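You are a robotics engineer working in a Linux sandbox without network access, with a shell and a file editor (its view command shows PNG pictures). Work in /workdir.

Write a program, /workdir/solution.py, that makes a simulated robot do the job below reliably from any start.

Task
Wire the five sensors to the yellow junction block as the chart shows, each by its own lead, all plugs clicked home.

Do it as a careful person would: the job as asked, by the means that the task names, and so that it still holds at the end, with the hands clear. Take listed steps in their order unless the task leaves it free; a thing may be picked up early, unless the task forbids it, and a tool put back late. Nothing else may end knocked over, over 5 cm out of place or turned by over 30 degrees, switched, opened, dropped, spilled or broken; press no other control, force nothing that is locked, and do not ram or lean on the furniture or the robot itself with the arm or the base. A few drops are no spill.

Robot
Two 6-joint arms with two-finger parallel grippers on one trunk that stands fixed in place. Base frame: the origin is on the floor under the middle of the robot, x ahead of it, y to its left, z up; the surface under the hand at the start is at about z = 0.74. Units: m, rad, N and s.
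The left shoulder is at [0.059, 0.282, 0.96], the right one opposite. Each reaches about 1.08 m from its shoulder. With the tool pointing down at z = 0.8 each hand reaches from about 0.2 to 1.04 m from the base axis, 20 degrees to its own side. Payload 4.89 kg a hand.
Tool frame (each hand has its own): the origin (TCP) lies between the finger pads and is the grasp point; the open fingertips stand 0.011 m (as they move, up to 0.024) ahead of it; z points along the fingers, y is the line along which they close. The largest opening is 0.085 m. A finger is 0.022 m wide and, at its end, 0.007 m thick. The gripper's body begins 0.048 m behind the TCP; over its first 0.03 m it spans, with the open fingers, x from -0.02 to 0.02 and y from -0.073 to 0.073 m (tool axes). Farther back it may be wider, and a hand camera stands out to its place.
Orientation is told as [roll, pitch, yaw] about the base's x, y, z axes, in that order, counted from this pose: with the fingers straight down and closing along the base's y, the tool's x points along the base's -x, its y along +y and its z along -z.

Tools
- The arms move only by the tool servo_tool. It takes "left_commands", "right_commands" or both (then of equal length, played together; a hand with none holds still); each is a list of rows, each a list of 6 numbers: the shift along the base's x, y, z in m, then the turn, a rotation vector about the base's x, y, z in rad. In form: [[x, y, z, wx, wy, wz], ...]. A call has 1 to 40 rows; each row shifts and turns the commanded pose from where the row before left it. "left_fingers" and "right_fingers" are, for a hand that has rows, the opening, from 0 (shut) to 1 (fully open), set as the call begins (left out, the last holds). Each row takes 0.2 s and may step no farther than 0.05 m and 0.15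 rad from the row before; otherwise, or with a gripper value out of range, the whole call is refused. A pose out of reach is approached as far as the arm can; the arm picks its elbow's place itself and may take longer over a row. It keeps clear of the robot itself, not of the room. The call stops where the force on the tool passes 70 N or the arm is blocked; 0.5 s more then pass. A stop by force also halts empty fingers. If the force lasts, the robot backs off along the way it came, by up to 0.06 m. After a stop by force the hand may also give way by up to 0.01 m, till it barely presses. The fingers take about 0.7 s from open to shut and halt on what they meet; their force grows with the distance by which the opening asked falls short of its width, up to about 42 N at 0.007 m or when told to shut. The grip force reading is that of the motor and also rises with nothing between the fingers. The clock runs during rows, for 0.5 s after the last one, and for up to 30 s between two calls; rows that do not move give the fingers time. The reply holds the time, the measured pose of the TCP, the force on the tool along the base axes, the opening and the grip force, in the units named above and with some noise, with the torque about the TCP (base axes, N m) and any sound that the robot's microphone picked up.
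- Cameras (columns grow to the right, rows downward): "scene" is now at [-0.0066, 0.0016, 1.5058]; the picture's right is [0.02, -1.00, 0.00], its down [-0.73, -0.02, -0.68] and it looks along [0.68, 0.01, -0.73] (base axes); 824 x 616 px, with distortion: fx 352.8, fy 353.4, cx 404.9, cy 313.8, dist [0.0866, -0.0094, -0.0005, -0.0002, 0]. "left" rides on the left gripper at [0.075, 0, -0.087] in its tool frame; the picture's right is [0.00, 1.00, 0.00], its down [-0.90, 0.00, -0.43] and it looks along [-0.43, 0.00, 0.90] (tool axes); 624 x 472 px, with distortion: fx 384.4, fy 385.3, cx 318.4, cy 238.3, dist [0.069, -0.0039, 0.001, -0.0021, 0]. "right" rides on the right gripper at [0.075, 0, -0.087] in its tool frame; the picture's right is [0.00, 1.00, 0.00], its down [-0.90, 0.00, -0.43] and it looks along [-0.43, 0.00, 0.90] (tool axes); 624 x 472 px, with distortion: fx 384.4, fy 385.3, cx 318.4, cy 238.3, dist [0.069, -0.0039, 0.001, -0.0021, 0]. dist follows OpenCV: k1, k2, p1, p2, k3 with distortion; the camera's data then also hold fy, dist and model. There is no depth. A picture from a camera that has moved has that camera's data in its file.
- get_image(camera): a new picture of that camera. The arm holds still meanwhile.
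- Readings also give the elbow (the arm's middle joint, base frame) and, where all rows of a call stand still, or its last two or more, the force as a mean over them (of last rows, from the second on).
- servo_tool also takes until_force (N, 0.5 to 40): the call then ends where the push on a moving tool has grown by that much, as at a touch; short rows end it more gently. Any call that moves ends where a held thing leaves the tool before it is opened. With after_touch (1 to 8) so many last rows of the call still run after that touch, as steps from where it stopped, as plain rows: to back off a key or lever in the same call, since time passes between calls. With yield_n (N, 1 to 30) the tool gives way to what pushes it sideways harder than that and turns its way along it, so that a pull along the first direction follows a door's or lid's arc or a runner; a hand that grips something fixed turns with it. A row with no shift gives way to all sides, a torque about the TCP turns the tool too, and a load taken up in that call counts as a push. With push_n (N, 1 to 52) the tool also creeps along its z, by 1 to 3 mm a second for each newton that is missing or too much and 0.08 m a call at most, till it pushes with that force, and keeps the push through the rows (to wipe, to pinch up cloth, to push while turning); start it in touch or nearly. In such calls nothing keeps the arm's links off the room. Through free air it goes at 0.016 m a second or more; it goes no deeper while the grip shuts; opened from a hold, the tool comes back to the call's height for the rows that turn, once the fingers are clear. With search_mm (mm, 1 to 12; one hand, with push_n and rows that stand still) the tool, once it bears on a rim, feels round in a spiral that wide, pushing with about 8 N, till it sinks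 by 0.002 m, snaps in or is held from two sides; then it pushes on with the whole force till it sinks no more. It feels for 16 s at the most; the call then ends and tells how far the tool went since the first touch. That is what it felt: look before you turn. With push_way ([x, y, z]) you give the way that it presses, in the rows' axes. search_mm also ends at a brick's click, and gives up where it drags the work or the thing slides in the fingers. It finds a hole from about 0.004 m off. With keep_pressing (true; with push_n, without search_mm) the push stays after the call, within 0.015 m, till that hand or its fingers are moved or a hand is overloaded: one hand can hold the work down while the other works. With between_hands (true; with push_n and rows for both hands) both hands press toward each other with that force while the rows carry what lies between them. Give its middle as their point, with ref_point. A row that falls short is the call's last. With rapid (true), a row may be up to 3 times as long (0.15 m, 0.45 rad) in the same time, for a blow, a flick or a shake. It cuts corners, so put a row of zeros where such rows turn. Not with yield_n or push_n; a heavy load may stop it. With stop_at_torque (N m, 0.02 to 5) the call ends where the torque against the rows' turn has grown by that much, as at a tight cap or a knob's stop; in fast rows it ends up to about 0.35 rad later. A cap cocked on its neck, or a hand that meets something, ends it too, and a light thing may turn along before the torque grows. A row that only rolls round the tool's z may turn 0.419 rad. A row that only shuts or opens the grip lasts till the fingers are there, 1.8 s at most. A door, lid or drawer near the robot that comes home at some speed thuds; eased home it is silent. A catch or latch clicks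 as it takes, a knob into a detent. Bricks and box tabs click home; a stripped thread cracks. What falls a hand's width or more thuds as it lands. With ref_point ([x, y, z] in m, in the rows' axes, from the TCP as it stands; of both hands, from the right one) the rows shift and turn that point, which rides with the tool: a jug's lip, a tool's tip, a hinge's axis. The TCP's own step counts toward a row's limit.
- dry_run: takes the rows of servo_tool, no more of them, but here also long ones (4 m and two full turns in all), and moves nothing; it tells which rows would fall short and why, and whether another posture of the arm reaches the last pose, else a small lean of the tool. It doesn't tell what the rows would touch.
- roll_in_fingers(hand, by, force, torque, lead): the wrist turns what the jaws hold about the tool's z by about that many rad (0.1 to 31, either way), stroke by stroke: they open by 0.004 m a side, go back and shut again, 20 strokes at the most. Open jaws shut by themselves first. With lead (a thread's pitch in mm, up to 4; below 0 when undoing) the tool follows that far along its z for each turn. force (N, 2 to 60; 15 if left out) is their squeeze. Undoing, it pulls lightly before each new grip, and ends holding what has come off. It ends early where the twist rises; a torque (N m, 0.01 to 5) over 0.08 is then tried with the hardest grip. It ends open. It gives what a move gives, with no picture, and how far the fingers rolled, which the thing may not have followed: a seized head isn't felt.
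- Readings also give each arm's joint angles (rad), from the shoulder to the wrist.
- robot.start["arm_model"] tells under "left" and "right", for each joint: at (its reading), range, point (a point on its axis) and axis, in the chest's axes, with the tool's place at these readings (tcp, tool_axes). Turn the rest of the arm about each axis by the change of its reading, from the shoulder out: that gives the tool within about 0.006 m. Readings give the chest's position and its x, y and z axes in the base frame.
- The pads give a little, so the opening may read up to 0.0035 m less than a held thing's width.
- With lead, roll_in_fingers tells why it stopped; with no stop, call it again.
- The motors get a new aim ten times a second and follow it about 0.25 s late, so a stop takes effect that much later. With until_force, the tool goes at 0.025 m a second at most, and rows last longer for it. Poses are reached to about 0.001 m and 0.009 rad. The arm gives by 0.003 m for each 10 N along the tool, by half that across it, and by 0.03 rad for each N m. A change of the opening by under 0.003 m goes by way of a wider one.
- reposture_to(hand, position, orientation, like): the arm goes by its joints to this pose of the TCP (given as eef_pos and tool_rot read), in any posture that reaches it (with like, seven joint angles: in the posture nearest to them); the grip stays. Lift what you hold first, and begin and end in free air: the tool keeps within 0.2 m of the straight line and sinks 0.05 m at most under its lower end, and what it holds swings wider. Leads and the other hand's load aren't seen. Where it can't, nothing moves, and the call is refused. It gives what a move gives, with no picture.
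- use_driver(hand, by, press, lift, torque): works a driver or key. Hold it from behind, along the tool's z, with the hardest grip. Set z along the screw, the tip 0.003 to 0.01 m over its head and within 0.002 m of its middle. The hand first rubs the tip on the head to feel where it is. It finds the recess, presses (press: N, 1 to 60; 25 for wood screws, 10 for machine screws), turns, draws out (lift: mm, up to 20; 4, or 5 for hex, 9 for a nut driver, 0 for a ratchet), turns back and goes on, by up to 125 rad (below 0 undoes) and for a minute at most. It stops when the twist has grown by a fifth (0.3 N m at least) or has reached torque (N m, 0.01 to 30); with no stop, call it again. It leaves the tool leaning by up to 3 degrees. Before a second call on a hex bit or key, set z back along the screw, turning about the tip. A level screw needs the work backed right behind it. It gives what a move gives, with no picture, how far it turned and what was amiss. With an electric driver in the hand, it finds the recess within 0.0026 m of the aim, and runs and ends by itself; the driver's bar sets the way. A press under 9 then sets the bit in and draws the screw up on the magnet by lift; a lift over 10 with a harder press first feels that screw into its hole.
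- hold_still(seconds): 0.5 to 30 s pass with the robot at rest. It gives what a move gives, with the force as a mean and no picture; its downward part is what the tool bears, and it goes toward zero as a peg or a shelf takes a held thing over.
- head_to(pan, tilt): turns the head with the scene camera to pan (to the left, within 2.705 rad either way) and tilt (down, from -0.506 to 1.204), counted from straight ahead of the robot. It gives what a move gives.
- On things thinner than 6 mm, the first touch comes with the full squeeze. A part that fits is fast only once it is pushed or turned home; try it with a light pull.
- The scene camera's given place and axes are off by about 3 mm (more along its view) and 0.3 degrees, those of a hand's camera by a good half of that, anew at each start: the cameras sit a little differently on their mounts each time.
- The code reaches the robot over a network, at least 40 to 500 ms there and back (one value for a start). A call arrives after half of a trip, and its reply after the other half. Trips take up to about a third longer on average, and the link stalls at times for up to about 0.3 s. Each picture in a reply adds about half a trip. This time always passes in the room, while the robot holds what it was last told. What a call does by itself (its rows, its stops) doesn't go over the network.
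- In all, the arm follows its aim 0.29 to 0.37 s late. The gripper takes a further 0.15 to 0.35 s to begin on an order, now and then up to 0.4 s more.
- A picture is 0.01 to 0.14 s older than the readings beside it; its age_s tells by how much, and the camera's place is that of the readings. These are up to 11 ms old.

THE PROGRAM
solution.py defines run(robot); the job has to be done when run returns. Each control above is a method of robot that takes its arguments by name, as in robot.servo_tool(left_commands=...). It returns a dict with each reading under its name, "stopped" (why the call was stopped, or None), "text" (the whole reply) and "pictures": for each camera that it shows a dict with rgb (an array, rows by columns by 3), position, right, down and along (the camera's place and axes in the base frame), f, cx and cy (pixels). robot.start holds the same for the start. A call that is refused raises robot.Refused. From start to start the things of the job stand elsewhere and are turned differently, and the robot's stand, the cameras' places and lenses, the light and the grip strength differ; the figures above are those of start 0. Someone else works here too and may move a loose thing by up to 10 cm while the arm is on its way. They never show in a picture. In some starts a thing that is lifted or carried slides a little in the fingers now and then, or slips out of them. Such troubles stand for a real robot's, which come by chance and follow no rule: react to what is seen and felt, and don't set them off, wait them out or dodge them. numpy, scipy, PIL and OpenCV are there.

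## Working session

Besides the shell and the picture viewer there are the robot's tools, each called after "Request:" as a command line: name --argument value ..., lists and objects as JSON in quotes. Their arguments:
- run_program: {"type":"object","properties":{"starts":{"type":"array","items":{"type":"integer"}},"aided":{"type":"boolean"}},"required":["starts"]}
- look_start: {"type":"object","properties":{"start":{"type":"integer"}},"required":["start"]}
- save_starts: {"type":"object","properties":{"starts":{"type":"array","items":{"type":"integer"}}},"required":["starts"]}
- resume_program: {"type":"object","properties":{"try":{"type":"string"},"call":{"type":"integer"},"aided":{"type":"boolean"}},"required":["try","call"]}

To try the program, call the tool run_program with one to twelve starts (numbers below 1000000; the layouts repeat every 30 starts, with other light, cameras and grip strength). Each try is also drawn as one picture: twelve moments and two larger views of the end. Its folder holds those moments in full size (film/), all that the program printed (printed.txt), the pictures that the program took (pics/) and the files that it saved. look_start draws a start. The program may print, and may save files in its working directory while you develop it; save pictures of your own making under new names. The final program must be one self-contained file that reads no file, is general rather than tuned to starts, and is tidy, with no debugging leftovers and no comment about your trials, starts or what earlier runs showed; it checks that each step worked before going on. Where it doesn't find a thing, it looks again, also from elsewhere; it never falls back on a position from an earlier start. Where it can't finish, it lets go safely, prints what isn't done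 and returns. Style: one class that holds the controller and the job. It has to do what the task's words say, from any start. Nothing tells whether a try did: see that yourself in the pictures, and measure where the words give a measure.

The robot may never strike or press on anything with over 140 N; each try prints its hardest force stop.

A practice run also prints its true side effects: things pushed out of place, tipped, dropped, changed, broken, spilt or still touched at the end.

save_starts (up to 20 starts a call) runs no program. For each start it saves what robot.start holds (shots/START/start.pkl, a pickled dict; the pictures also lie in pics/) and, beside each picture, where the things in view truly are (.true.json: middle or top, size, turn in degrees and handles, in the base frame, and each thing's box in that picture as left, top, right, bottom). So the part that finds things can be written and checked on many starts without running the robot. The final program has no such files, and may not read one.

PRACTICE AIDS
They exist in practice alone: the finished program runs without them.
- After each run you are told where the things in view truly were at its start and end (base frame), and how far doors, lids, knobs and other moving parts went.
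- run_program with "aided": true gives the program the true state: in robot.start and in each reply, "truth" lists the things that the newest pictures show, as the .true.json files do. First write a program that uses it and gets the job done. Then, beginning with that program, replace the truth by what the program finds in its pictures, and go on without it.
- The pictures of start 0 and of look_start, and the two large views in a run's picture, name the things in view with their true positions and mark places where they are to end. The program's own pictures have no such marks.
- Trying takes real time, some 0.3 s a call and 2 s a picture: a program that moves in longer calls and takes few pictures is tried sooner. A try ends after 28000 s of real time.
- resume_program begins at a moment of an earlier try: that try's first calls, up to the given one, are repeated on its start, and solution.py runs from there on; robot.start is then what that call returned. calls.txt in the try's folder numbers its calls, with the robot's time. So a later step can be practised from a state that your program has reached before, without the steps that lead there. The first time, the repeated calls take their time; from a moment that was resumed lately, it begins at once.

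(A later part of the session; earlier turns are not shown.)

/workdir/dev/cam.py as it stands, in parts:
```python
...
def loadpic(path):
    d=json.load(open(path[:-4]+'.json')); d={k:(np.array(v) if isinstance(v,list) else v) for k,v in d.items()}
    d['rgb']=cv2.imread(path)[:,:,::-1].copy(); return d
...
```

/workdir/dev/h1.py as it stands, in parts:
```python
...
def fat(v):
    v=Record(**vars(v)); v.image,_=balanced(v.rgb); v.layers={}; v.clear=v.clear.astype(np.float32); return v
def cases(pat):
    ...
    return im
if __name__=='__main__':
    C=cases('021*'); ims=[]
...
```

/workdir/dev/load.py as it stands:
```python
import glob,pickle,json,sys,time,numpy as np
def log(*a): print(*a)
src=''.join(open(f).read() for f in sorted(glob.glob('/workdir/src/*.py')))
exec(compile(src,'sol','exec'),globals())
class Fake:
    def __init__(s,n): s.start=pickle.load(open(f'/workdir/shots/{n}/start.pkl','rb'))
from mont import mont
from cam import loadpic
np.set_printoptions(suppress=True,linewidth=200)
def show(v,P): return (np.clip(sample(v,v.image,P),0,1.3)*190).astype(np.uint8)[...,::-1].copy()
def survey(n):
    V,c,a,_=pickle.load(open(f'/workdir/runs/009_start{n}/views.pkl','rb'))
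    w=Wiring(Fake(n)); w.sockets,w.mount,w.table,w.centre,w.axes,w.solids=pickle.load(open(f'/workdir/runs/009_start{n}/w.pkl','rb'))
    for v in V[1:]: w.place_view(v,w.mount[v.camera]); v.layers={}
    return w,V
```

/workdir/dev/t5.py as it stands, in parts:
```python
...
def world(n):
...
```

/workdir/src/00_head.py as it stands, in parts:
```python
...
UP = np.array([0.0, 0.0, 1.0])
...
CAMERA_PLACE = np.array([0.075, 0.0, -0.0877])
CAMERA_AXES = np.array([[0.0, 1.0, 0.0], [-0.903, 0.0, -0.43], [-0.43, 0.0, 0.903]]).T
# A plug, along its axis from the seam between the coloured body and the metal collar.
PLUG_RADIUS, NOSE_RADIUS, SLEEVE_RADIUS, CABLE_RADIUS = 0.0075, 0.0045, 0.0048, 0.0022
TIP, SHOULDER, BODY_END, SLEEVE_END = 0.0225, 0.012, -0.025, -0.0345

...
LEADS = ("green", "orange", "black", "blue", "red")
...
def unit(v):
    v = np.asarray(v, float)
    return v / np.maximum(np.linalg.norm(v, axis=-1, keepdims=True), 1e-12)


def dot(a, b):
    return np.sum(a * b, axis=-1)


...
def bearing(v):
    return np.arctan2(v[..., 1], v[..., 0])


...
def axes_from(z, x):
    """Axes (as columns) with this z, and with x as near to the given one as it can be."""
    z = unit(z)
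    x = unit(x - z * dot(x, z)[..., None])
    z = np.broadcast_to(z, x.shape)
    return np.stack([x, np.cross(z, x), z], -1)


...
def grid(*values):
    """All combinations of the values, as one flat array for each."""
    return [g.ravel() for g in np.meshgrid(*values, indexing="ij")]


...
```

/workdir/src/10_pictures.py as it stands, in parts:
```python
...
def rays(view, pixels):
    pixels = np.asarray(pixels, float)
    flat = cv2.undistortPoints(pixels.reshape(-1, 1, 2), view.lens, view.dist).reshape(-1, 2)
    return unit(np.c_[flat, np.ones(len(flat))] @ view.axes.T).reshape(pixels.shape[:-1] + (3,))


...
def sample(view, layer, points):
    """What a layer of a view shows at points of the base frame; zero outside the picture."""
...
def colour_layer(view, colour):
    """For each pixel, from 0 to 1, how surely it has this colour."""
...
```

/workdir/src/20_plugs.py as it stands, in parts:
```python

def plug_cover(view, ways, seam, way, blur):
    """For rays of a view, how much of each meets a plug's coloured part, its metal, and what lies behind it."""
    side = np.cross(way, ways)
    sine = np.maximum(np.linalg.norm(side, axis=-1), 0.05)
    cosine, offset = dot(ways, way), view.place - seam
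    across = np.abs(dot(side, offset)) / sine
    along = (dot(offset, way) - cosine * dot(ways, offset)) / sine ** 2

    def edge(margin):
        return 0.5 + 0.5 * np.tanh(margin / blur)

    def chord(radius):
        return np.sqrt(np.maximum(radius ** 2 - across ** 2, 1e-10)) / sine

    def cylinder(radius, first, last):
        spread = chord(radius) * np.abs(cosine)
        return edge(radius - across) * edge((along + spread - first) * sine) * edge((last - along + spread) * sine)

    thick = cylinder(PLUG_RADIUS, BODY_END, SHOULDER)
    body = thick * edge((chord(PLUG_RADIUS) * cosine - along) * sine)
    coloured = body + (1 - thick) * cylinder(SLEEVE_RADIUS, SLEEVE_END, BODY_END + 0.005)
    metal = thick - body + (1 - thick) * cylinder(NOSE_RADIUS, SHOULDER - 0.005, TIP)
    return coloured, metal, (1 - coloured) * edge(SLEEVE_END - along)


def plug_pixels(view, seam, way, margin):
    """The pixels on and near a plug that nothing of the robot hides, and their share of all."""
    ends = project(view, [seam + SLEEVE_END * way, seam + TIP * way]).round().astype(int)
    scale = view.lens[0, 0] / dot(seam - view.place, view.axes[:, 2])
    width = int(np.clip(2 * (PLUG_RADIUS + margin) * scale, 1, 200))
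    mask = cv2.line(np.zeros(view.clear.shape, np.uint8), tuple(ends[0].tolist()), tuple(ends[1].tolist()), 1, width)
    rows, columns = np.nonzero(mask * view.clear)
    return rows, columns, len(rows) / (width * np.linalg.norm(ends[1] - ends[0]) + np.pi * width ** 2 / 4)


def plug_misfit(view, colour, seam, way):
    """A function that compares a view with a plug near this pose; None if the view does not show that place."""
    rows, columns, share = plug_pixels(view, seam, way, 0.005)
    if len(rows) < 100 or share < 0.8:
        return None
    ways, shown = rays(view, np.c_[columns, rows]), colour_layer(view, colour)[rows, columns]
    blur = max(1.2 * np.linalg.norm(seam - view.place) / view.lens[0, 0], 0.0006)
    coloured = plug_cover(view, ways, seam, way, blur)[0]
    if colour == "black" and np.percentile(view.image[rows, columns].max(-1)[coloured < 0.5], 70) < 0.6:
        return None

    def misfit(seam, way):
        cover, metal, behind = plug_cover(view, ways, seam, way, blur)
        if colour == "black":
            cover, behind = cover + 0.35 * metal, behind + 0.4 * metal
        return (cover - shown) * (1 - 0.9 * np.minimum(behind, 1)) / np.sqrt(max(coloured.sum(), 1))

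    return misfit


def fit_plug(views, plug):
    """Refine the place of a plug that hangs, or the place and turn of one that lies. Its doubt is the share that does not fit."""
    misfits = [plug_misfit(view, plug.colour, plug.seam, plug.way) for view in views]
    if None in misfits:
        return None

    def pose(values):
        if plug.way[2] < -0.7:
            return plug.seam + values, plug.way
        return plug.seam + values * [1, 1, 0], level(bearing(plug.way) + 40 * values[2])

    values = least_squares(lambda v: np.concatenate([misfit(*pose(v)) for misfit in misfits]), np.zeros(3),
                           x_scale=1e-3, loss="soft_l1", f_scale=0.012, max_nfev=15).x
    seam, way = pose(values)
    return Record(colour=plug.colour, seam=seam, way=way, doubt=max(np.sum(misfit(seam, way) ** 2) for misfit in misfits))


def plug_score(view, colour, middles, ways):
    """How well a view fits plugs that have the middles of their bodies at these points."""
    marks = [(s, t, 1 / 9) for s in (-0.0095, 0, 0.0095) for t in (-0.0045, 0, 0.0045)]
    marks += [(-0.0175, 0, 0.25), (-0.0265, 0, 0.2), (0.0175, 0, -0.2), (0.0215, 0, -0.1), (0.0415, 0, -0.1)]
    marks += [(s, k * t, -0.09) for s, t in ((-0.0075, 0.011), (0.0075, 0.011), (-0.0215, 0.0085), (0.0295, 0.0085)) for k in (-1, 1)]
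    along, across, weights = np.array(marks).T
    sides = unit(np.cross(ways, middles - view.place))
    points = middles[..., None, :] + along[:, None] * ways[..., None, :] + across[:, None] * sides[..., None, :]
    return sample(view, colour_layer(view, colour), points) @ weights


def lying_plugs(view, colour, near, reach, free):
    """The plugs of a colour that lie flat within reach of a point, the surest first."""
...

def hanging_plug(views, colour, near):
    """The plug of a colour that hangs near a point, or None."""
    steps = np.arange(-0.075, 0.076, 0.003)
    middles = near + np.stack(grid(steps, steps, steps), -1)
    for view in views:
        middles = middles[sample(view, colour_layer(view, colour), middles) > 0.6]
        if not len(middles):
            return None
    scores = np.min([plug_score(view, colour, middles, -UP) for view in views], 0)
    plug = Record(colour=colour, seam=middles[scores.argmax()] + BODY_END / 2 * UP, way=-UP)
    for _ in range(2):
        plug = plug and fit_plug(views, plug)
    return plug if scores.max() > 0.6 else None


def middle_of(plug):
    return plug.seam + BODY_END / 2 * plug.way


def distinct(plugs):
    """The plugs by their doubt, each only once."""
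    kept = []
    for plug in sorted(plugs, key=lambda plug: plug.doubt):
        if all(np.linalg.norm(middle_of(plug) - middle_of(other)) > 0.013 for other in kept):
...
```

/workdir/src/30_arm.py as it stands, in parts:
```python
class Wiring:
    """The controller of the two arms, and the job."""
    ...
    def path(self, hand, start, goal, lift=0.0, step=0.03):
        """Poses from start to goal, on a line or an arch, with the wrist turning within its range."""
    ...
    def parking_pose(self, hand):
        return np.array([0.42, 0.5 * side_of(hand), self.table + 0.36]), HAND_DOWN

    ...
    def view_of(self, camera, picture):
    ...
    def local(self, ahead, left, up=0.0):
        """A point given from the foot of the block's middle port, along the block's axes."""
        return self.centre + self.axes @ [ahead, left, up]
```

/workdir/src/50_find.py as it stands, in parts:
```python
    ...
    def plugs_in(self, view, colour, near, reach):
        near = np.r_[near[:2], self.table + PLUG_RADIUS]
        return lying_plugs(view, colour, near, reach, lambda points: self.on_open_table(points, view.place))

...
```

View /workdir/v/a.png

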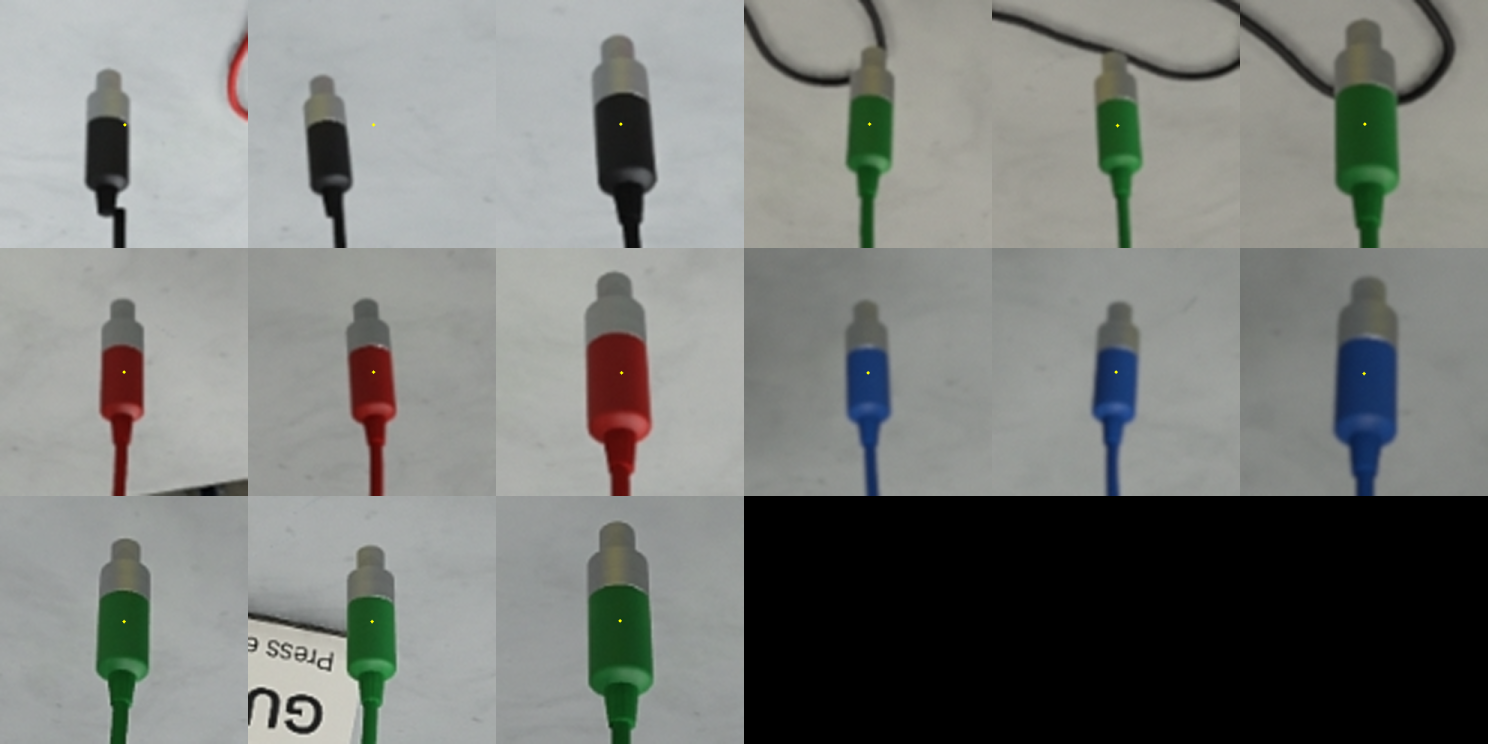

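```bash
cd /workdir/dev; cat > h2.py <<'E'
exec(open('/workdir/dev/h1.py').read().split("if __name__")[0])
def cover2(view, ways, seam, way, blur, P, grow=0):
    side = np.cross(way, ways)
    sine = np.maximum(np.linalg.norm(side, axis=-1), 0.05)
    cosine, offset = dot(ways, way), view.place - seam
    across = np.abs(dot(side, offset)) / sine
    along = (dot(offset, way) - cosine * dot(ways, offset)) / sine ** 2
    def edge(m): return 0.5 + 0.5 * np.tanh((m+grow) / blur)
    def chord(r): return np.sqrt(np.maximum(r ** 2 - across ** 2, 1e-10)) / sine
    def cyl(r, first, last):
        spread = chord(r) * np.abs(cosine)
        return edge(r - across) * edge((along + spread - first) * sine) * edge((last - along + spread) * sine)
    R,e1,r2,e2,r3,e3,r4,e4=P
    thick = np.maximum(cyl(R, e1, SHOULDER),cyl(r2,e2,0))
    body = thick * edge((chord(R) * cosine - along) * sine)
    coloured = body + (1 - thick) * np.maximum(cyl(r3, e3, -0.02),cyl(r4,e4,-0.02))
    metal = thick - body + (1 - thick) * cyl(NOSE_RADIUS, SHOULDER - 0.005, TIP)
    return coloured, metal, (1 - coloured) * edge(SLEEVE_END - along)
def prep(view,colour,seam,way):
    rows, columns, share = plug_pixels(view, seam, way, 0.005)
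    ways, shown = rays(view, np.c_[columns, rows]), colour_layer(view, colour)[rows, columns]
    blur = max(1.2 * np.linalg.norm(seam - view.place) / view.lens[0, 0], 0.0006)
    n=cover2(view,ways,seam,way,blur,P0)[0].sum()
    def f(seam,way,P,grow):
        cover, metal, behind = cover2(view, ways, seam, way, blur,P,grow)
        if colour == "black": cover, behind = cover + 0.35 * metal, behind + 0.4 * metal
        return (cover - shown) * (1 - 0.9 * np.minimum(behind, 1)) / np.sqrt(max(n, 1))
    return f
P0=np.array([7.5,-22,6.2,-24,4.2,-28,3.3,-34.5])/1000
def pose(c,v): 
    way=unit(np.r_[40*v[3:5],-1]); return c+v[:3]+0.006*way,way
if __name__=='__main__':
    C=[h for h in cases('021*') if len(h['views'])==3 and h['plug'] and h['plug'].doubt<0.2 and h['colour']!='black']
    for h in C:
        h['V']=[fat(v) for v in h['views']]; h['c']=np.array(h['truth'][0]['centre'])
        h['f']=[prep(v,h['colour'],h['c']-0.006*UP,-UP) for v in h['V']]; h['x']=np.zeros(6)
    P=P0.copy()
    for it in range(4):
        for h in C:
            h['x']=least_squares(lambda v:np.concatenate([f(*pose(h['c'],v),P,v[5]) for f in h['f']]),h['x'],x_scale=1e-3,loss='soft_l1',f_scale=0.012,max_nfev=12).x
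        if it in (0,3):
          for h in C:
            s,w=pose(h['c'],h['x']); print(h['name'],h['colour'],(h['x'][[0,1,2,5]]*1000).round(1),'tilt',np.degrees(np.arccos(-w[2])).round(1),h['truth'][0]['tilt'],np.round([np.sum(f(s,w,P,h['x'][5])**2) for f in h['f']],3))
        P=least_squares(lambda p:np.concatenate([f(*pose(h['c'],h['x']),np.r_[0.0075,p],h['x'][5]) for h in C for f in h['f']]),P[1:],x_scale=1e-3,loss='soft_l1',f_scale=0.012,max_nfev=8).x; P=np.r_[0.0075,P]
        print((P*1000).round(2))
E
time python h2.py
```

```text
021_start13:1 red [ 0.5  0.9 -1.2 -0.5] tilt 1.0 3 [0.016 0.015 0.012]
021_start13:4 green [-0.2  0.3 -0.8 -0.9] tilt 3.5 5 [0.021 0.014 0.015]
021_start17:1 green [ 0.8 -0.4  0.2 -0.8] tilt 1.3 3 [0.024 0.013 0.015]
021_start17:5 red [ 0.4 -0.8 -0.1 -0.5] tilt 1.5 3 [0.017 0.016 0.013]
021_start17:9 orange [-0.1  0.3  0.7 -0.3] tilt 2.2 2 [0.012 0.012 0.012]
021_start17:11 blue [ 0.2  0.4  0.5 -0.6] tilt 1.3 3 [0.017 0.016 0.019]
021_start18:4 red [ 0.1 -0.6  0.7 -0.4] tilt 2.1 3 [0.019 0.017 0.015]
021_start18:6 green [ 0.1 -0.   0.7 -0.6] tilt 2.2 3 [0.021 0.017 0.017]
021_start23:1 green [-0.2 -0.1  0.4 -0.7] tilt 4.4 3 [0.056 0.014 0.011]
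021_start23:5 red [ 0.1 -0.  -0.  -0.6] tilt 2.7 3 [0.013 0.013 0.011]
021_start23:7 orange [-0.5 -0.1 -0.  -0.3] tilt 3.1 4 [0.016 0.013 0.016]
021_start23:9 blue [-0.5  0.2  0.2 -0.8] tilt 1.9 2 [0.018 0.019 0.02 ]
021_start5:2 red [ 0.4  1.   0.6 -0.6] tilt 3.6 5 [0.016 0.016 0.028]
021_start5:4 green [-0.1  1.1  0.5 -0.9] tilt 1.7 2 [0.019 0.015 0.022]
[  7.5  -22.45   3.23 -32.81   3.85 -28.77   2.98 -34.63]
[  7.5  -22.37   3.41 -32.61   4.12 -27.17   2.72 -35.41]
[  7.5  -22.33   3.44 -32.46   4.2  -26.78   2.73 -35.41]
021_start13:1 red [ 0.5  0.8 -1.1 -0.5] tilt 1.4 3 [0.014 0.012 0.01 ]
021_start13:4 green [-0.3  0.3 -0.7 -0.8] tilt 4.1 5 [0.019 0.011 0.013]
021_start17:1 green [ 0.7 -0.5  0.3 -0.8] tilt 1.6 3 [0.021 0.011 0.014]
021_start17:5 red [ 0.3 -0.9 -0.  -0.5] tilt 1.8 3 [0.014 0.013 0.011]
021_start17:9 orange [-0.2  0.3  0.8 -0.3] tilt 2.6 2 [0.01  0.01  0.009]
021_start17:11 blue [ 0.1  0.4  0.6 -0.6] tilt 1.9 3 [0.015 0.014 0.018]
021_start18:4 red [ 0.1 -0.6  0.7 -0.4] tilt 2.2 3 [0.016 0.015 0.013]
021_start18:6 green [ 0.  -0.1  0.8 -0.6] tilt 2.6 3 [0.018 0.014 0.014]
021_start23:1 green [-0.2 -0.1  0.4 -0.7] tilt 3.8 3 [0.057 0.012 0.009]
021_start23:5 red [ 0.1 -0.1  0.  -0.6] tilt 2.4 3 [0.011 0.011 0.009]
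021_start23:7 orange [-0.5 -0.   0.  -0.3] tilt 3.5 4 [0.014 0.011 0.014]
021_start23:9 blue [-0.6  0.3  0.3 -0.8] tilt 2.3 2 [0.015 0.017 0.019]
021_start5:2 red [ 0.3  0.9  0.7 -0.6] tilt 3.8 5 [0.014 0.014 0.026]
021_start5:4 green [-0.2  1.   0.6 -0.9] tilt 2.3 2 [0.017 0.013 0.021]
[  7.5  -22.31   3.44 -32.44   4.2  -26.74   2.73 -35.41]
real	1m10.181s
user	1m40.336s
sys	0m1.241s
```

```bash
cd /workdir; cp -r src old/src_H1; python - <<'E'
import re
s=open('src/20_plugs.py').read()
a=s.index('def plug_cover'); b=s.index('def plug_pixels')
s=s[:a]+'''def plug_cover(view, ways, seam, way, swell=0.0):
    """For rays of a view, how much of each meets a plug's coloured part, its metal, and what lies behind it.

    The outline is drawn wider by swell pixels, since blur moves the edge of a colour.
    """
    side = np.cross(way, ways)
    sine = np.maximum(np.linalg.norm(side, axis=-1), 0.05)
    cosine, offset = dot(ways, way), view.place - seam
    across = np.abs(dot(side, offset)) / sine
    along = (dot(offset, way) - cosine * dot(ways, offset)) / sine ** 2
    pixel = np.linalg.norm(offset) / view.lens[0, 0]

    def edge(margin):
        return 0.5 + 0.5 * np.tanh((margin + swell * pixel) / max(1.2 * pixel, 0.0006))

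    def chord(radius):
        return np.sqrt(np.maximum(radius ** 2 - across ** 2, 1e-10)) / sine

    def cylinder(radius, first, last):
        spread = chord(radius) * np.abs(cosine)
        return edge(radius - across) * edge((along + spread - first) * sine) * edge((last - along + spread) * sine)

    thick = cylinder(PLUG_RADIUS, BODY_END, SHOULDER)
    body = thick * edge((chord(PLUG_RADIUS) * cosine - along) * sine)
    sleeve = np.maximum(cylinder(SLEEVE_RADIUS, BODY_END - 0.005, 0), cylinder(0.75 * SLEEVE_RADIUS, SLEEVE_END, 0))
    coloured = body + (1 - thick) * sleeve
    metal = thick - body + (1 - thick) * cylinder(NOSE_RADIUS, 0, TIP)
    return coloured, metal, (1 - coloured) * edge(SLEEVE_END - along)


'''+s[b:]
a=s.index('def plug_misfit'); b=s.index('def plug_score')
s=s[:a]+'''def plug_misfit(view, colour, seam, way):
    """A function that compares a view with a plug near this pose; None if the view does not show that place."""
    rows, columns, share = plug_pixels(view, seam, way, 0.005)
    if len(rows) < 100 or share < 0.8:
        return None
    ways, shown = rays(view, np.c_[columns, rows]), colour_layer(view, colour)[rows, columns]
    coloured = plug_cover(view, ways, seam, way)[0]
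    if colour == "black" and np.percentile(view.image[rows, columns].max(-1)[coloured < 0.5], 70) < 0.6:
        return None

    def misfit(seam, way, swell):
        cover, metal, behind = plug_cover(view, ways, seam, way, swell)
        if colour == "black":
            cover, behind = cover + 0.15 * metal, behind + 0.5 * metal
        return (cover - shown) * (1 - 0.9 * np.minimum(behind, 1)) / np.sqrt(max(coloured.sum(), 1))

    return misfit


def fit_plug(views, plug):
    """Refine a plug's pose: on its level from one view, freely from several. Its doubt is the share that does not fit."""
    misfits = [plug_misfit(view, plug.colour, plug.seam, plug.way) for view in views]
    if None in misfits:
        return None
    frame = axes_from(plug.way, UP if len(views) == 1 else views[0].axes[:, 0])

    def pose(values):
        swell, sideways, onward, turn, rise, tip = np.r_[values, 0, 0][:6]
        way = unit(frame @ [40 * tip, 40 * turn, 1])
        return middle_of(plug) + frame @ [rise, sideways, onward] - BODY_END / 2 * way, way, 2000 * swell - 0.6

    def errors(values):
        return np.concatenate([misfit(*pose(values)) for misfit in misfits] + [100 * values[:1]])

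    values = least_squares(errors, np.zeros(4 if len(views) == 1 else 6), x_scale=1e-3, loss="soft_l1", f_scale=0.03, max_nfev=15).x
    seam, way, swell = pose(values)
    return Record(colour=plug.colour, seam=seam, way=way, swell=swell, doubt=max(np.sum(misfit(seam, way, swell) ** 2) for misfit in misfits))


'''+s[b:]
a=s.index('def hanging_plug'); b=s.index('def middle_of')
s=s[:a]+'''def hanging_plug(views, colour, near):
    """The plug of a colour that hangs near a point, straight or aslant; or None."""
    steps = np.arange(-0.08, 0.081, 0.003)
    middles = near + np.stack(grid(steps, steps, steps), -1)
    for view in views:
        scale = view.lens[0, 0] / np.linalg.norm(near - view.place)
        thick, wide = (cv2.blur(colour_layer(view, colour), (int(size * scale),) * 2) for size in (0.011, 0.035))
        middles = middles[sample(view, ((thick > 0.7) & (wide < 0.72)).astype(np.float32), middles) > 0.5]
        if not len(middles):
            return None
    middles = middles[::len(middles) // 1500 + 1]
    ways = np.c_[(*grid(*[np.linspace(-1.2, 1.2, 15)] * 2),)]
    ways = ways[np.linalg.norm(ways, axis=1) < 1.25]
    ways = np.c_[ways * np.sinc(np.linalg.norm(ways, axis=1) / np.pi)[:, None], -np.cos(np.linalg.norm(ways, axis=1))]
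    scores = np.mean([plug_score(view, colour, middles[:, None], ways) for view in views], 0)
    spot, turn = np.unravel_index(np.argmax(scores), scores.shape)
    plug = Record(colour=colour, seam=middles[spot] - BODY_END / 2 * ways[turn], way=ways[turn])
    for _ in range(2):
        plug = plug and fit_plug(views, plug)
    return plug


'''+s[b:]
s=s.replace('''    marks = [(s, t, 1 / 9) for s in (-0.0095, 0, 0.0095) for t in (-0.0045, 0, 0.0045)]
    marks += [(-0.0175, 0, 0.25), (-0.0265, 0, 0.2), (0.0175, 0, -0.2), (0.0215, 0, -0.1), (0.0415, 0, -0.1)]
    marks += [(s, k * t, -0.09) for s, t in ((-0.0075, 0.011), (0.0075, 0.011), (-0.0215, 0.0085), (0.0295, 0.0085)) for k in (-1, 1)]''',
'''    marks = [(s, t, 1 / 9) for s in (-0.0085, 0, 0.0085) for t in (-0.0045, 0, 0.0045)]
    marks += [(-0.0185, 0, 0.25), (-0.0265, 0, 0.2), (0.0165, 0, -0.2), (0.0205, 0, -0.1), (0.04, 0, -0.1)]
    marks += [(s, k * t, -0.09) for s, t in ((-0.0075, 0.011), (0.0075, 0.011), (-0.0225, 0.0085), (0.028, 0.0085)) for k in (-1, 1)]''')
open('src/20_plugs.py','w').write(s)
s=open('src/00_head.py').read()
s=s.replace("0.0075, 0.0045, 0.0048, 0.0022","0.0075, 0.0045, 0.0042, 0.0022").replace("0.0225, 0.012, -0.025, -0.0345","0.0225, 0.012, -0.0225, -0.0345")
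open('src/00_head.py','w').write(s)
E
cd dev; cat > h3.py <<'E'
exec(open('/workdir/dev/h1.py').read().split("if __name__")[0])
last=None
for h in cases(sys.argv[1]):
    key=(h['name'].split(':')[0],h['colour'],len(h['views']),h['truth'][0]['tilt']>15)
    if key==last: continue
    last=key
    V=[fat(v) for v in h['views']]; c=np.array(h['truth'][0]['centre']); t=time.time()
    p=hanging_plug(V[:2],h['colour'],h['seam']); line=f"{h['name']} {h['colour']} T{h['truth'][0]['tilt']}"
    for k in range(len(V)-1):
        if k: p=p and fit_plug(V,p)
        line+=" | None" if not p else f" | {((p.seam-0.006*p.way-c)*1000).round(1)} t{np.degrees(np.arccos(-p.way[2])):.1f} s{p.swell:.1f} d{p.doubt:.3f}"
    print(line,round(time.time()-t,1))
E
python h3.py '021*'
cat > h4.py <<'E'
exec(open('/workdir/dev/h1.py').read().split("if __name__")[0])
for f in sorted(glob.glob(f'/workdir/runs/{sys.argv[1]}/lying.pkl')):
    for h in pickle.load(open(f,'rb')):
        if not h['truth']: continue
        v=fat(h['views'][0]); c=np.array(h['truth'][0]['centre']); o=h['plug']
        P=lying_plugs(v,o.colour,h['near'].seam,0.06,lambda p:np.ones(p.shape[:-1],bool))
        line=f"{f.split('/')[-2]} {o.colour} T{h['truth'][0]['tilt']} old {((o.seam-0.006*o.way-c)*1000).round(1)[:2]} {o.doubt:.2f}"
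        for p in P[:2]: line+=f" | {((p.seam-0.006*p.way-c)*1000).round(1)} along {dot(p.seam-0.006*p.way-c,p.way)*1000:.1f} turn {(np.degrees(bearing(p.way))-h['truth'][0]['yaw'])%180-90:.1f} s{p.swell:.1f} d{p.doubt:.3f}"
        print(line)
E
python h4.py '021*'
```

```text
021_start0:1 black T4 | [ -2.2 -16.6  15.5] t6.4 s-1.7 d0.098 | [ -1.6 -14.5  14.5] t9.4 s-2.0 d0.845 2.5
021_start0:4 black T36 | [ 0.3 -0.5  0.5] t36.4 s-0.7 d0.090 2.9
021_start13:1 red T3 | [ 0.5  0.8 -1.1] t1.3 s-0.7 d0.016 | [ 0.5  0.9 -1.2] t1.1 s-0.7 d0.016 1.9
021_start13:2 green T5 | None 0.1
021_start13:4 green T5 | [-0.3  0.3 -0.8] t4.1 s-1.2 d0.019 | [-0.2  0.4 -0.8] t3.5 s-1.2 d0.021 2.0
021_start13:5 green T28 | [ 0.7  0.4 -0.9] t28.2 s-1.4 d0.016 0.8
021_start17:1 green T3 | [ 0.6 -0.5  0.1] t1.7 s-1.1 d0.023 | [ 0.8 -0.4  0.2] t1.2 s-1.1 d0.024 2.0
021_start17:3 red T2 | [14.6  7.  -9. ] t1.8 s-0.2 d0.224 | [ 13.6   7.7 -10.3] t14.8 s0.3 d0.419 2.0
021_start17:7 black T2 | [ 0.2 -0.  -0.1] t1.7 s-0.7 d0.035 | [ 0.3  0.2 -0.1] t1.2 s-0.8 d0.035 1.8
021_start17:9 orange T2 | [-0.3  0.3  0.8] t2.6 s-0.4 d0.012 | [-0.1  0.3  0.7] t2.3 s-0.4 d0.012 1.7
021_start17:11 blue T3 | [-0.1  0.4  0.4] t2.1 s-0.8 d0.013 | [0.2 0.3 0.5] t1.4 s-0.8 d0.020 1.7
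021_start17:12 blue T46 | [1.8 0.8 0.6] t46.2 s-0.4 d0.035 1.3
021_start18:1 black T4 | [-0.6 -0.   0.4] t4.0 s-0.6 d0.044 | [-0.4  0.1  0.6] t3.4 s-0.6 d0.045 1.6
021_start18:2 red T5 | [-30.4 -11.6  15.5] t3.2 s-1.5 d0.331 1.2
021_start18:4 red T3 | [-0.  -0.7  0.6] t2.4 s-0.6 d0.017 | [ 0.1 -0.6  0.7] t2.1 s-0.6 d0.018 1.8
021_start18:6 green T3 | [-0.  -0.1  0.8] t2.7 s-0.9 d0.020 | [ 0.1 -0.   0.8] t2.3 s-0.9 d0.021 1.9
021_start18:8 green T37 | [-0.4  0.8  1.6] t40.7 s-0.6 d0.022 | [-0.4  0.8  1.6] t41.1 s-0.7 d0.025 1.6
021_start18:15 green T37 | [-0.   0.5  1.4] t37.4 s-0.7 d0.024 1.2
021_start23:1 green T3 | [-0.3 -0.   0.7] t5.5 s-0.9 d0.045 | [-0.1 -0.1  0.4] t4.7 s-1.1 d0.058 2.3
021_start23:3 black T3 | [0.4 0.2 0. ] t1.8 s-0.9 d0.030 | [0.3 0.4 0. ] t1.4 s-0.9 d0.033 2.1
021_start23:5 red T3 | [ 0.1 -0.1 -0.1] t2.5 s-0.8 d0.013 | [ 0.2 -0.  -0. ] t2.6 s-0.8 d0.013 1.7
021_start23:7 orange T4 | [-0.8 -0.   0. ] t3.6 s-0.4 d0.012 | [-0.5 -0.1 -0. ] t3.1 s-0.4 d0.017 1.8
021_start23:9 blue T2 | [-0.8  0.1  0.2] t2.3 s-1.0 d0.014 | [-0.5  0.2  0.2] t1.9 s-1.0 d0.021 1.7
021_start23:10 blue T36 | [0.2 0.6 0.4] t36.2 s-0.9 d0.025 1.1
021_start5:0 red T3 | [ 10.8   6.8 -20.5] t20.2 s-0.4 d0.472 0.8
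021_start5:2 red T5 | [0.5 0.9 0.7] t3.7 s-0.8 d0.016 | [0.4 1.  0.7] t3.6 s-0.8 d0.023 1.7
021_start5:4 green T2 | [0.  1.  0.7] t2.1 s-1.3 d0.016 | [-0.   1.1  0.5] t1.7 s-1.3 d0.018 1.5
021_start5:5 green T27 | [0.  0.9 0.4] t27.5 s-1.7 d0.012 1.0
021_start0 black T90 old [ 0.5 -0.8] 0.07 | [ 45.1 -16.6   1. ] along -0.1 turn -0.4 s0.2 d0.017 | [ 0.6 -0.5  1. ] along 0.3 turn 0.1 s0.3 d0.041
021_start13 red T90 old [-0.1 -0.2] 0.06 | [-47.5   7.5   0.5] along 0.0 turn 2.0 s0.4 d0.015 | [-0.   0.4  0.5] along -0.4 turn -0.2 s0.0 d0.015
021_start13 green T90 old [-0.3 -0.3] 0.08 | [ 40.2 -25.8   0.5] along -0.0 turn 0.2 s-0.6 d0.008 | [-0.2 -0.   0.5] along 0.1 turn -0.0 s-0.5 d0.013
021_start17 green T90 old [-0.1  0.6] 0.09 | [-43.6 -19.2   0.7] along -0.7 turn -0.4 s-0.3 d0.009 | [-0.1  0.6  0.7] along -0.6 turn -0.2 s-0.7 d0.012
021_start17 red T90 old [-0.   0.7] 0.06 | [-41.9 -22.3   0.7] along -1.0 turn -0.7 s0.1 d0.008 | [-0.3  1.2  0.7] along -1.2 turn -0.2 s-0.2 d0.012
021_start17 black T90 old [-0.1  0.8] 0.05 | [-0.1  2.4 -0.3] along -2.4 turn -1.5 s0.3 d0.029 | [-14.6 -29.8  -0.3] along 24.2 turn 14.2 s2.3 d0.050
021_start17 black T90 old [-0.1  1. ] 0.06 | [-0.3  1.9 -0.3] along -1.9 turn -0.3 s0.0 d0.018 | [-32.7 -24.2  -0.3] along 13.2 turn 0.5 s1.4 d0.026
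021_start17 orange T90 old [0.7 0.2] 0.04 | [44.7 19.1  0.7] along -0.6 turn -1.1 s0.3 d0.009 | [ 1.  -0.5  0.7] along -0.9 turn -0.9 s0.3 d0.019
021_start17 blue T90 old [ 0.9 -1.5] 0.07 | [-40.   23.    0.7] along -1.0 turn -0.1 s-0.1 d0.013 | [ 0.8 -1.7  0.7] along -1.1 turn 0.2 s-0.3 d0.015
021_start17 blue T90 old [ 0.6 -0.3] 0.07 | [-50.    9.5  -0.3] along -17.3 turn -3.6 s-0.3 d0.012 | [ 0.5 -0.6 -0.3] along -0.4 turn 1.6 s-0.3 d0.016
021_start18 black T90 old [0.5 0.3] 0.06 | [47.7 -0.3  0.6] along -1.1 turn 0.3 s0.2 d0.013 | [0.5 1.2 0.6] along -1.2 turn -0.3 s-0.0 d0.021
021_start18 red T90 old [ 0.7 -0. ] 0.07 | [-41.3 -20.5   0.6] along 1.1 turn -2.0 s-0.1 d0.010 | [0.5 0.3 0.6] along -0.1 turn -0.0 s-0.3 d0.012
021_start18 green T90 old [0.6 1. ] 0.09 | [ 0.8  1.  -0.4] along -0.8 turn 0.1 s-0.6 d0.017 | [25.2 23.7 -0.4] along -9.4 turn -31.0 s-0.4 d0.107
021_start23 green T90 old [0.  0.5] 0.08 | [-42.4 -21.4   0.5] along -0.5 turn -0.6 s-0.5 d0.010 | [0.  0.6 0.5] along -0.5 turn -0.6 s-0.7 d0.011
021_start23 black T90 old [-0.9  0.5] 0.07 | [44.6  9.9  0.5] along 0.9 turn -0.4 s0.2 d0.014 | [-1.1  1.3  0.5] along -1.5 turn -1.0 s-0.1 d0.016
021_start23 red T90 old [-0.8  0.8] 0.06 | [-0.4  0.5 -0.5] along 0.6 turn 5.7 s-0.2 d0.015
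021_start23 orange T90 old [0.8 1.1] 0.04 | [46.9 14.3  0.5] along 0.2 turn -0.2 s0.3 d0.012 | [1.  0.4 0.5] along 0.1 turn 0.2 s0.2 d0.017
021_start23 blue T90 old [ 0.8 -0.2] 0.07 | [-36.8  29.2   0.5] along -0.1 turn -0.5 s-0.0 d0.013 | [ 0.7 -0.4  0.5] along 0.1 turn -0.2 s-0.1 d0.014
021_start5 red T90 old [ 0.4 -0.1] 0.06 | [48.4 -0.7  1.2] along -0.4 turn -0.3 s-0.1 d0.009 | [0.4 0.4 1.2] along -0.4 turn -0.5 s-0.1 d0.014
021_start5 green T90 old [-0.2  0. ] 0.08 | [-47.   -9.9   1.2] along -0.4 turn -0.5 s-0.3 d0.009 | [-0.3  0.3  1.2] along -0.4 turn -0.6 s-0.6 d0.013
```

```bash
cd /workdir; sed -i 's/cover + 0.15 \* metal, behind + 0.5 \* metal/cover + 0.35 * metal, behind + 0.4 * metal/; s/\[100 \* values\[:1\]\]/[150 * values[:1]]/' src/20_plugs.py; ls runs/021_start5/pics | head -30; ls -d runs/009* | wc -l; cat dev/cam.py dev/t2.py dev/t3.py; cd dev;  python h4.py '021*' | grep black; python h3.py '021*' | grep black
```

```text
000_left.json
000_left.png
000_right.json
000_right.png
000_scene.json
000_scene.png
003_scene.json
003_scene.png
005_left.json
005_left.png
008_left.json
008_left.png
011_left.json
011_left.png
015_right.json
015_right.png
017_right.json
017_right.png
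021_right.json
021_right.png
025_left.json
025_left.png
028_left.json
028_left.png
031_left.json
031_left.png
037_left.json
037_left.png
047_right.json
047_right.png
4
import json,cv2,numpy as np
def loadpic(path):
    d=json.load(open(path[:-4]+'.json')); d={k:(np.array(v) if isinstance(v,list) else v) for k,v in d.items()}
    d['rgb']=cv2.imread(path)[:,:,::-1].copy(); return d
class Cam:
    def __init__(s,d):
        if isinstance(d,str): d=loadpic(d)
        s.rgb=d['rgb']; s.p=np.array(d['position'],float); s.R=np.c_[d['right'],d['down'],d['along']]
        s.K=np.array([[d['f'],0,d['cx']],[0,d['fy'],d['cy']],[0,0,1.]]); s.D=np.array(d['dist'],float)
    def rays(s,uv):
        n=cv2.undistortPoints(np.array(uv,float).reshape(-1,1,2),s.K,s.D).reshape(-1,2)
        r=np.c_[n,np.ones(len(n))]@s.R.T; return r/np.linalg.norm(r,axis=1)[:,None]
    def at(s,uv,z):
        r=s.rays(uv); return s.p+r*((z-s.p[2])/r[:,2])[:,None]
    def proj(s,P):
        c=(np.array(P,float).reshape(-1,3)-s.p)@s.R
        return cv2.projectPoints(c,np.zeros(3),np.zeros(3),s.K,s.D)[0].reshape(-1,2)
def tri(obs):
    A=np.zeros((3,3));b=np.zeros(3)
    for c,uv in obs:
        r=c.rays(uv)[0];M=np.eye(3)-np.outer(r,r);A+=M;b+=M@c.p
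    P=np.linalg.solve(A,b); return P.round(4),[ (c.proj(P)[0]-uv).round(1).tolist() for c,uv in obs]
from load import *
w,V=survey(13)
for n in (5,13,18,24):
  w2,V2=survey(n)
  for i in (2,7):
    ch=chart_pose(V[i]); print(n,w2.match_chart(V[i],ch,[V2[k] for k in ((1,3,4) if i==2 else (6,8,9))][:1]+[V2[1],V2[6]][:0]) or w2.match_chart(V[i],ch,[V2[k] for k in ((1,3,4) if i==2 else (6,8,9))]))
from load import *
for n in (5,13,18,24):
    V,c,a,_=pickle.load(open(f'/workdir/runs/009_start{n}/views.pkl','rb'))
    v=V[0]; v.layers={}
    out={}
    for col in ('green','orange','blue','red'):
        for px in blobs(colour_layer(v,col)>0.25,30)[:8]:
            m,way=long_axis(px); al,ac=(px-m)@way,(px-m)@[-way[1],way[0]]
            if 5<np.ptp(al)/(np.ptp(ac)+1)<16 and np.ptp(al)>30:
                e=m+np.outer([al.min()-.5,al.max()+.5],way); out[col]=e[np.argsort(-bearing(rays(v,e)))]
    for i in (2,7):
        V[i].layers={}
        B=chart_bars(V[i])
        E=np.array([[meeting_point([(v,out[c][k]),(V[i],B[c][k])]) for k in (0,1)] for c in out])
        print(n,list(out),np.linalg.norm(E[:,1]-E[:,0],axis=1).round(4),np.linalg.norm(np.diff(E.mean(1),axis=0),axis=1).round(4),E.mean(1)[[0,-1]].round(3).tolist())
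021_start0 black T90 old [ 0.5 -0.8] 0.07 | [ 45.2 -16.5   1. ] along -0.4 turn -0.6 s0.0 d0.038 | [ 0.7 -0.4  1. ] along 0.1 turn 0.3 s0.2 d0.062
021_start17 black T90 old [-0.1  0.8] 0.05 | [-0.1  2.9 -0.3] along -2.9 turn -1.6 s0.1 d0.039 | [-14.6 -29.6  -0.3] along 23.8 turn 14.4 s2.2 d0.062
021_start17 black T90 old [-0.1  1. ] 0.06 | [-0.4  2.2 -0.3] along -2.2 turn -0.3 s-0.1 d0.035 | [-32.8 -24.   -0.3] along 13.0 turn 0.5 s1.3 d0.043
021_start18 black T90 old [0.5 0.3] 0.06 | [47.7 -0.1  0.6] along -1.3 turn 0.3 s0.1 d0.031 | [0.5 1.5 0.6] along -1.5 turn -0.3 s-0.1 d0.038
021_start23 black T90 old [-0.9  0.5] 0.07 | [44.6 10.   0.5] along 0.7 turn -0.4 s0.1 d0.033 | [-1.1  1.5  0.5] along -1.7 turn -1.0 s-0.2 d0.033
021_start0:1 black T4 | [ -2.1 -16.5  15.8] t6.1 s-1.7 d0.111 | [ -1.5 -14.3  14.8] t10.9 s-2.1 d0.839 2.4
021_start0:4 black T36 | [ 0.4 -0.5  0.7] t36.2 s-0.7 d0.103 2.3
021_start17:7 black T2 | [0.3 0.1 0. ] t1.3 s-0.8 d0.051 | [ 0.4  0.3 -0. ] t1.3 s-0.8 d0.052 2.2
021_start18:1 black T4 | [-0.6  0.   0.5] t3.6 s-0.6 d0.063 | [-0.3  0.3  0.7] t3.0 s-0.6 d0.064 1.9
021_start23:3 black T3 | [0.4 0.3 0.2] t1.4 s-1.0 d0.047 | [0.4 0.5 0.1] t1.3 s-1.0 d0.049 1.8
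```

```bash
cd /workdir; sed -i 's/cover + 0.35 \* metal, behind + 0.4 \* metal/cover + 0.15 * metal, behind + 0.5 * metal/' src/20_plugs.py; cd dev; cat > h5.py <<'E'
exec(open('/workdir/dev/t5.py').read().split("if __name__")[0])
import os
def log(*a): pass
def restore(run):
    n=int(run.split('start')[1]); w=Wiring(Fake(n)); st=pickle.load(open(f'{run}/state.pkl','rb'))
    for k in ('mount','table','centre','axes','solids','chart','sockets'): setattr(w,k,st[k])
    return w,n
def viewfrom(w,f):
    d=loadpic(f); cam=f.split('_')[-1][:-4]
    R=np.c_[d['right'],d['down'],d['along']]@CAMERA_AXES.T; R=Rotation.from_matrix(R).as_matrix(); P=d['position']-R@CAMERA_PLACE
    w.pose=lambda h:(P,R) if h==cam else w.parking_pose(h)
    return w.view_of(cam,d)
if __name__=='__main__':
  for run in sorted(glob.glob('/workdir/runs/'+sys.argv[1])):
    w,n=restore(run); _,T=world(n)
    for f in sorted(glob.glob(run+'/pics/*.png')):
        d=json.load(open(f[:-4]+'.json'))
        if 'scene' in f or '/000' in f or abs(d['position'][2]-1.26)>0.04 or d['along'][2]>-0.9: continue
        v=viewfrom(w,f); side=np.sign(v.place[1]-w.centre[1]); line=f"{n} {os.path.basename(f)[:5]}"; t=time.time()
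        for c in LEADS:
            P=w.plugs_in(v,c,w.local(0.03,0.31*side),0.26)
            if P: line+=f" | {c[:3]}"
            for p in P:
                e=min([(np.linalg.norm((middle_of(p)-middle_of(q))[:2]),dot(p.way,q.way)) for q in T.get(c,[])]+[(1,0)])
                line+=f" {'' if e[0]<0.01 and e[1]>0.9 else 'R' if e[0]<0.01 else 'X'}{p.doubt:.2f}/{p.swell:.1f}"
        print(line,round(time.time()-t,1))
E
python h5.py '021*'
```

```text
0 027_l | gre 0.02/-0.1 0.02/-0.2 | bla 0.06/-0.2 0.07/-0.2 | red 0.02/0.3 0.03/0.4 2.9
13 028_l | gre 0.02/-0.1 0.02/-0.1 | bla 0.04/0.9 0.04/0.5 | red 0.03/0.3 0.03/0.3 3.4
13 099_l | gre 0.02/-0.1 0.02/-0.1 | bla 0.04/0.4 0.08/1.3 3.0
17 049_l | gre 0.02/-0.3 0.02/-0.2 | bla 0.06/0.7 0.11/1.3 | red 0.02/0.2 0.03/0.1 3.4
17 117_l | bla 0.04/0.6 0.05/0.8 | red 0.02/0.2 0.03/0.1 2.8
17 196_l | bla 0.06/0.7 0.08/1.1 1.7
17 207_l | bla X0.05/0.3 X0.05/-0.2 1.7
17 223_l | bla X0.03/0.1 X0.04/-0.3 1.5
17 287_l 0.4
17 290_r | ora 0.03/0.4 0.03/0.4 | bla X0.17/0.6 X0.20/-2.8 | blu 0.03/-0.0 0.03/-0.0 4.1
17 351_r | bla X0.18/0.7 X0.20/-2.8 | blu 0.03/-0.0 0.03/0.0 2.7
17 369_r | bla X0.17/0.6 X0.18/2.9 X0.19/-2.8 | blu X0.03/-0.0 0.03/0.0 2.9
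18 027_l | gre 0.02/-0.2 0.02/-0.2 | bla 0.04/0.1 0.04/-0.2 | red 0.02/0.2 0.02/0.2 3.5
18 101_l | gre 0.02/-0.2 0.03/-0.2 | red 0.02/0.2 0.02/0.2 2.2
18 181_l | gre X0.02/-0.1 X0.10/-0.2 1.5
23 029_l | gre 0.02/-0.3 0.02/-0.3 | bla 0.03/-0.1 0.03/-0.3 X0.05/-2.7 | red 0.02/0.3 0.02/0.3 X0.30/-1.8 3.9
23 093_l | bla 0.03/-0.1 0.03/-0.4 X0.04/-2.6 | red 0.02/0.3 0.02/0.3 X0.28/-2.0 3.0
23 156_l | red X0.02/0.5 X0.02/0.3 2.2
23 213_l 0.7
23 216_r | ora 0.03/0.4 0.03/0.4 | bla X0.11/1.3 X0.16/0.6 | blu 0.03/-0.0 0.03/-0.0 3.1
23 274_r | bla X0.11/1.4 X0.16/0.7 | blu 0.03/-0.0 0.03/-0.0 3.1
5 028_l | gre 0.03/-0.1 0.03/-0.1 | bla 0.05/-0.1 0.05/-0.1 | red 0.03/0.1 0.03/0.2 3.3
5 106_l | gre 0.02/-0.1 0.03/-0.1 | bla 0.05/-0.1 0.06/-0.1 2.5
```

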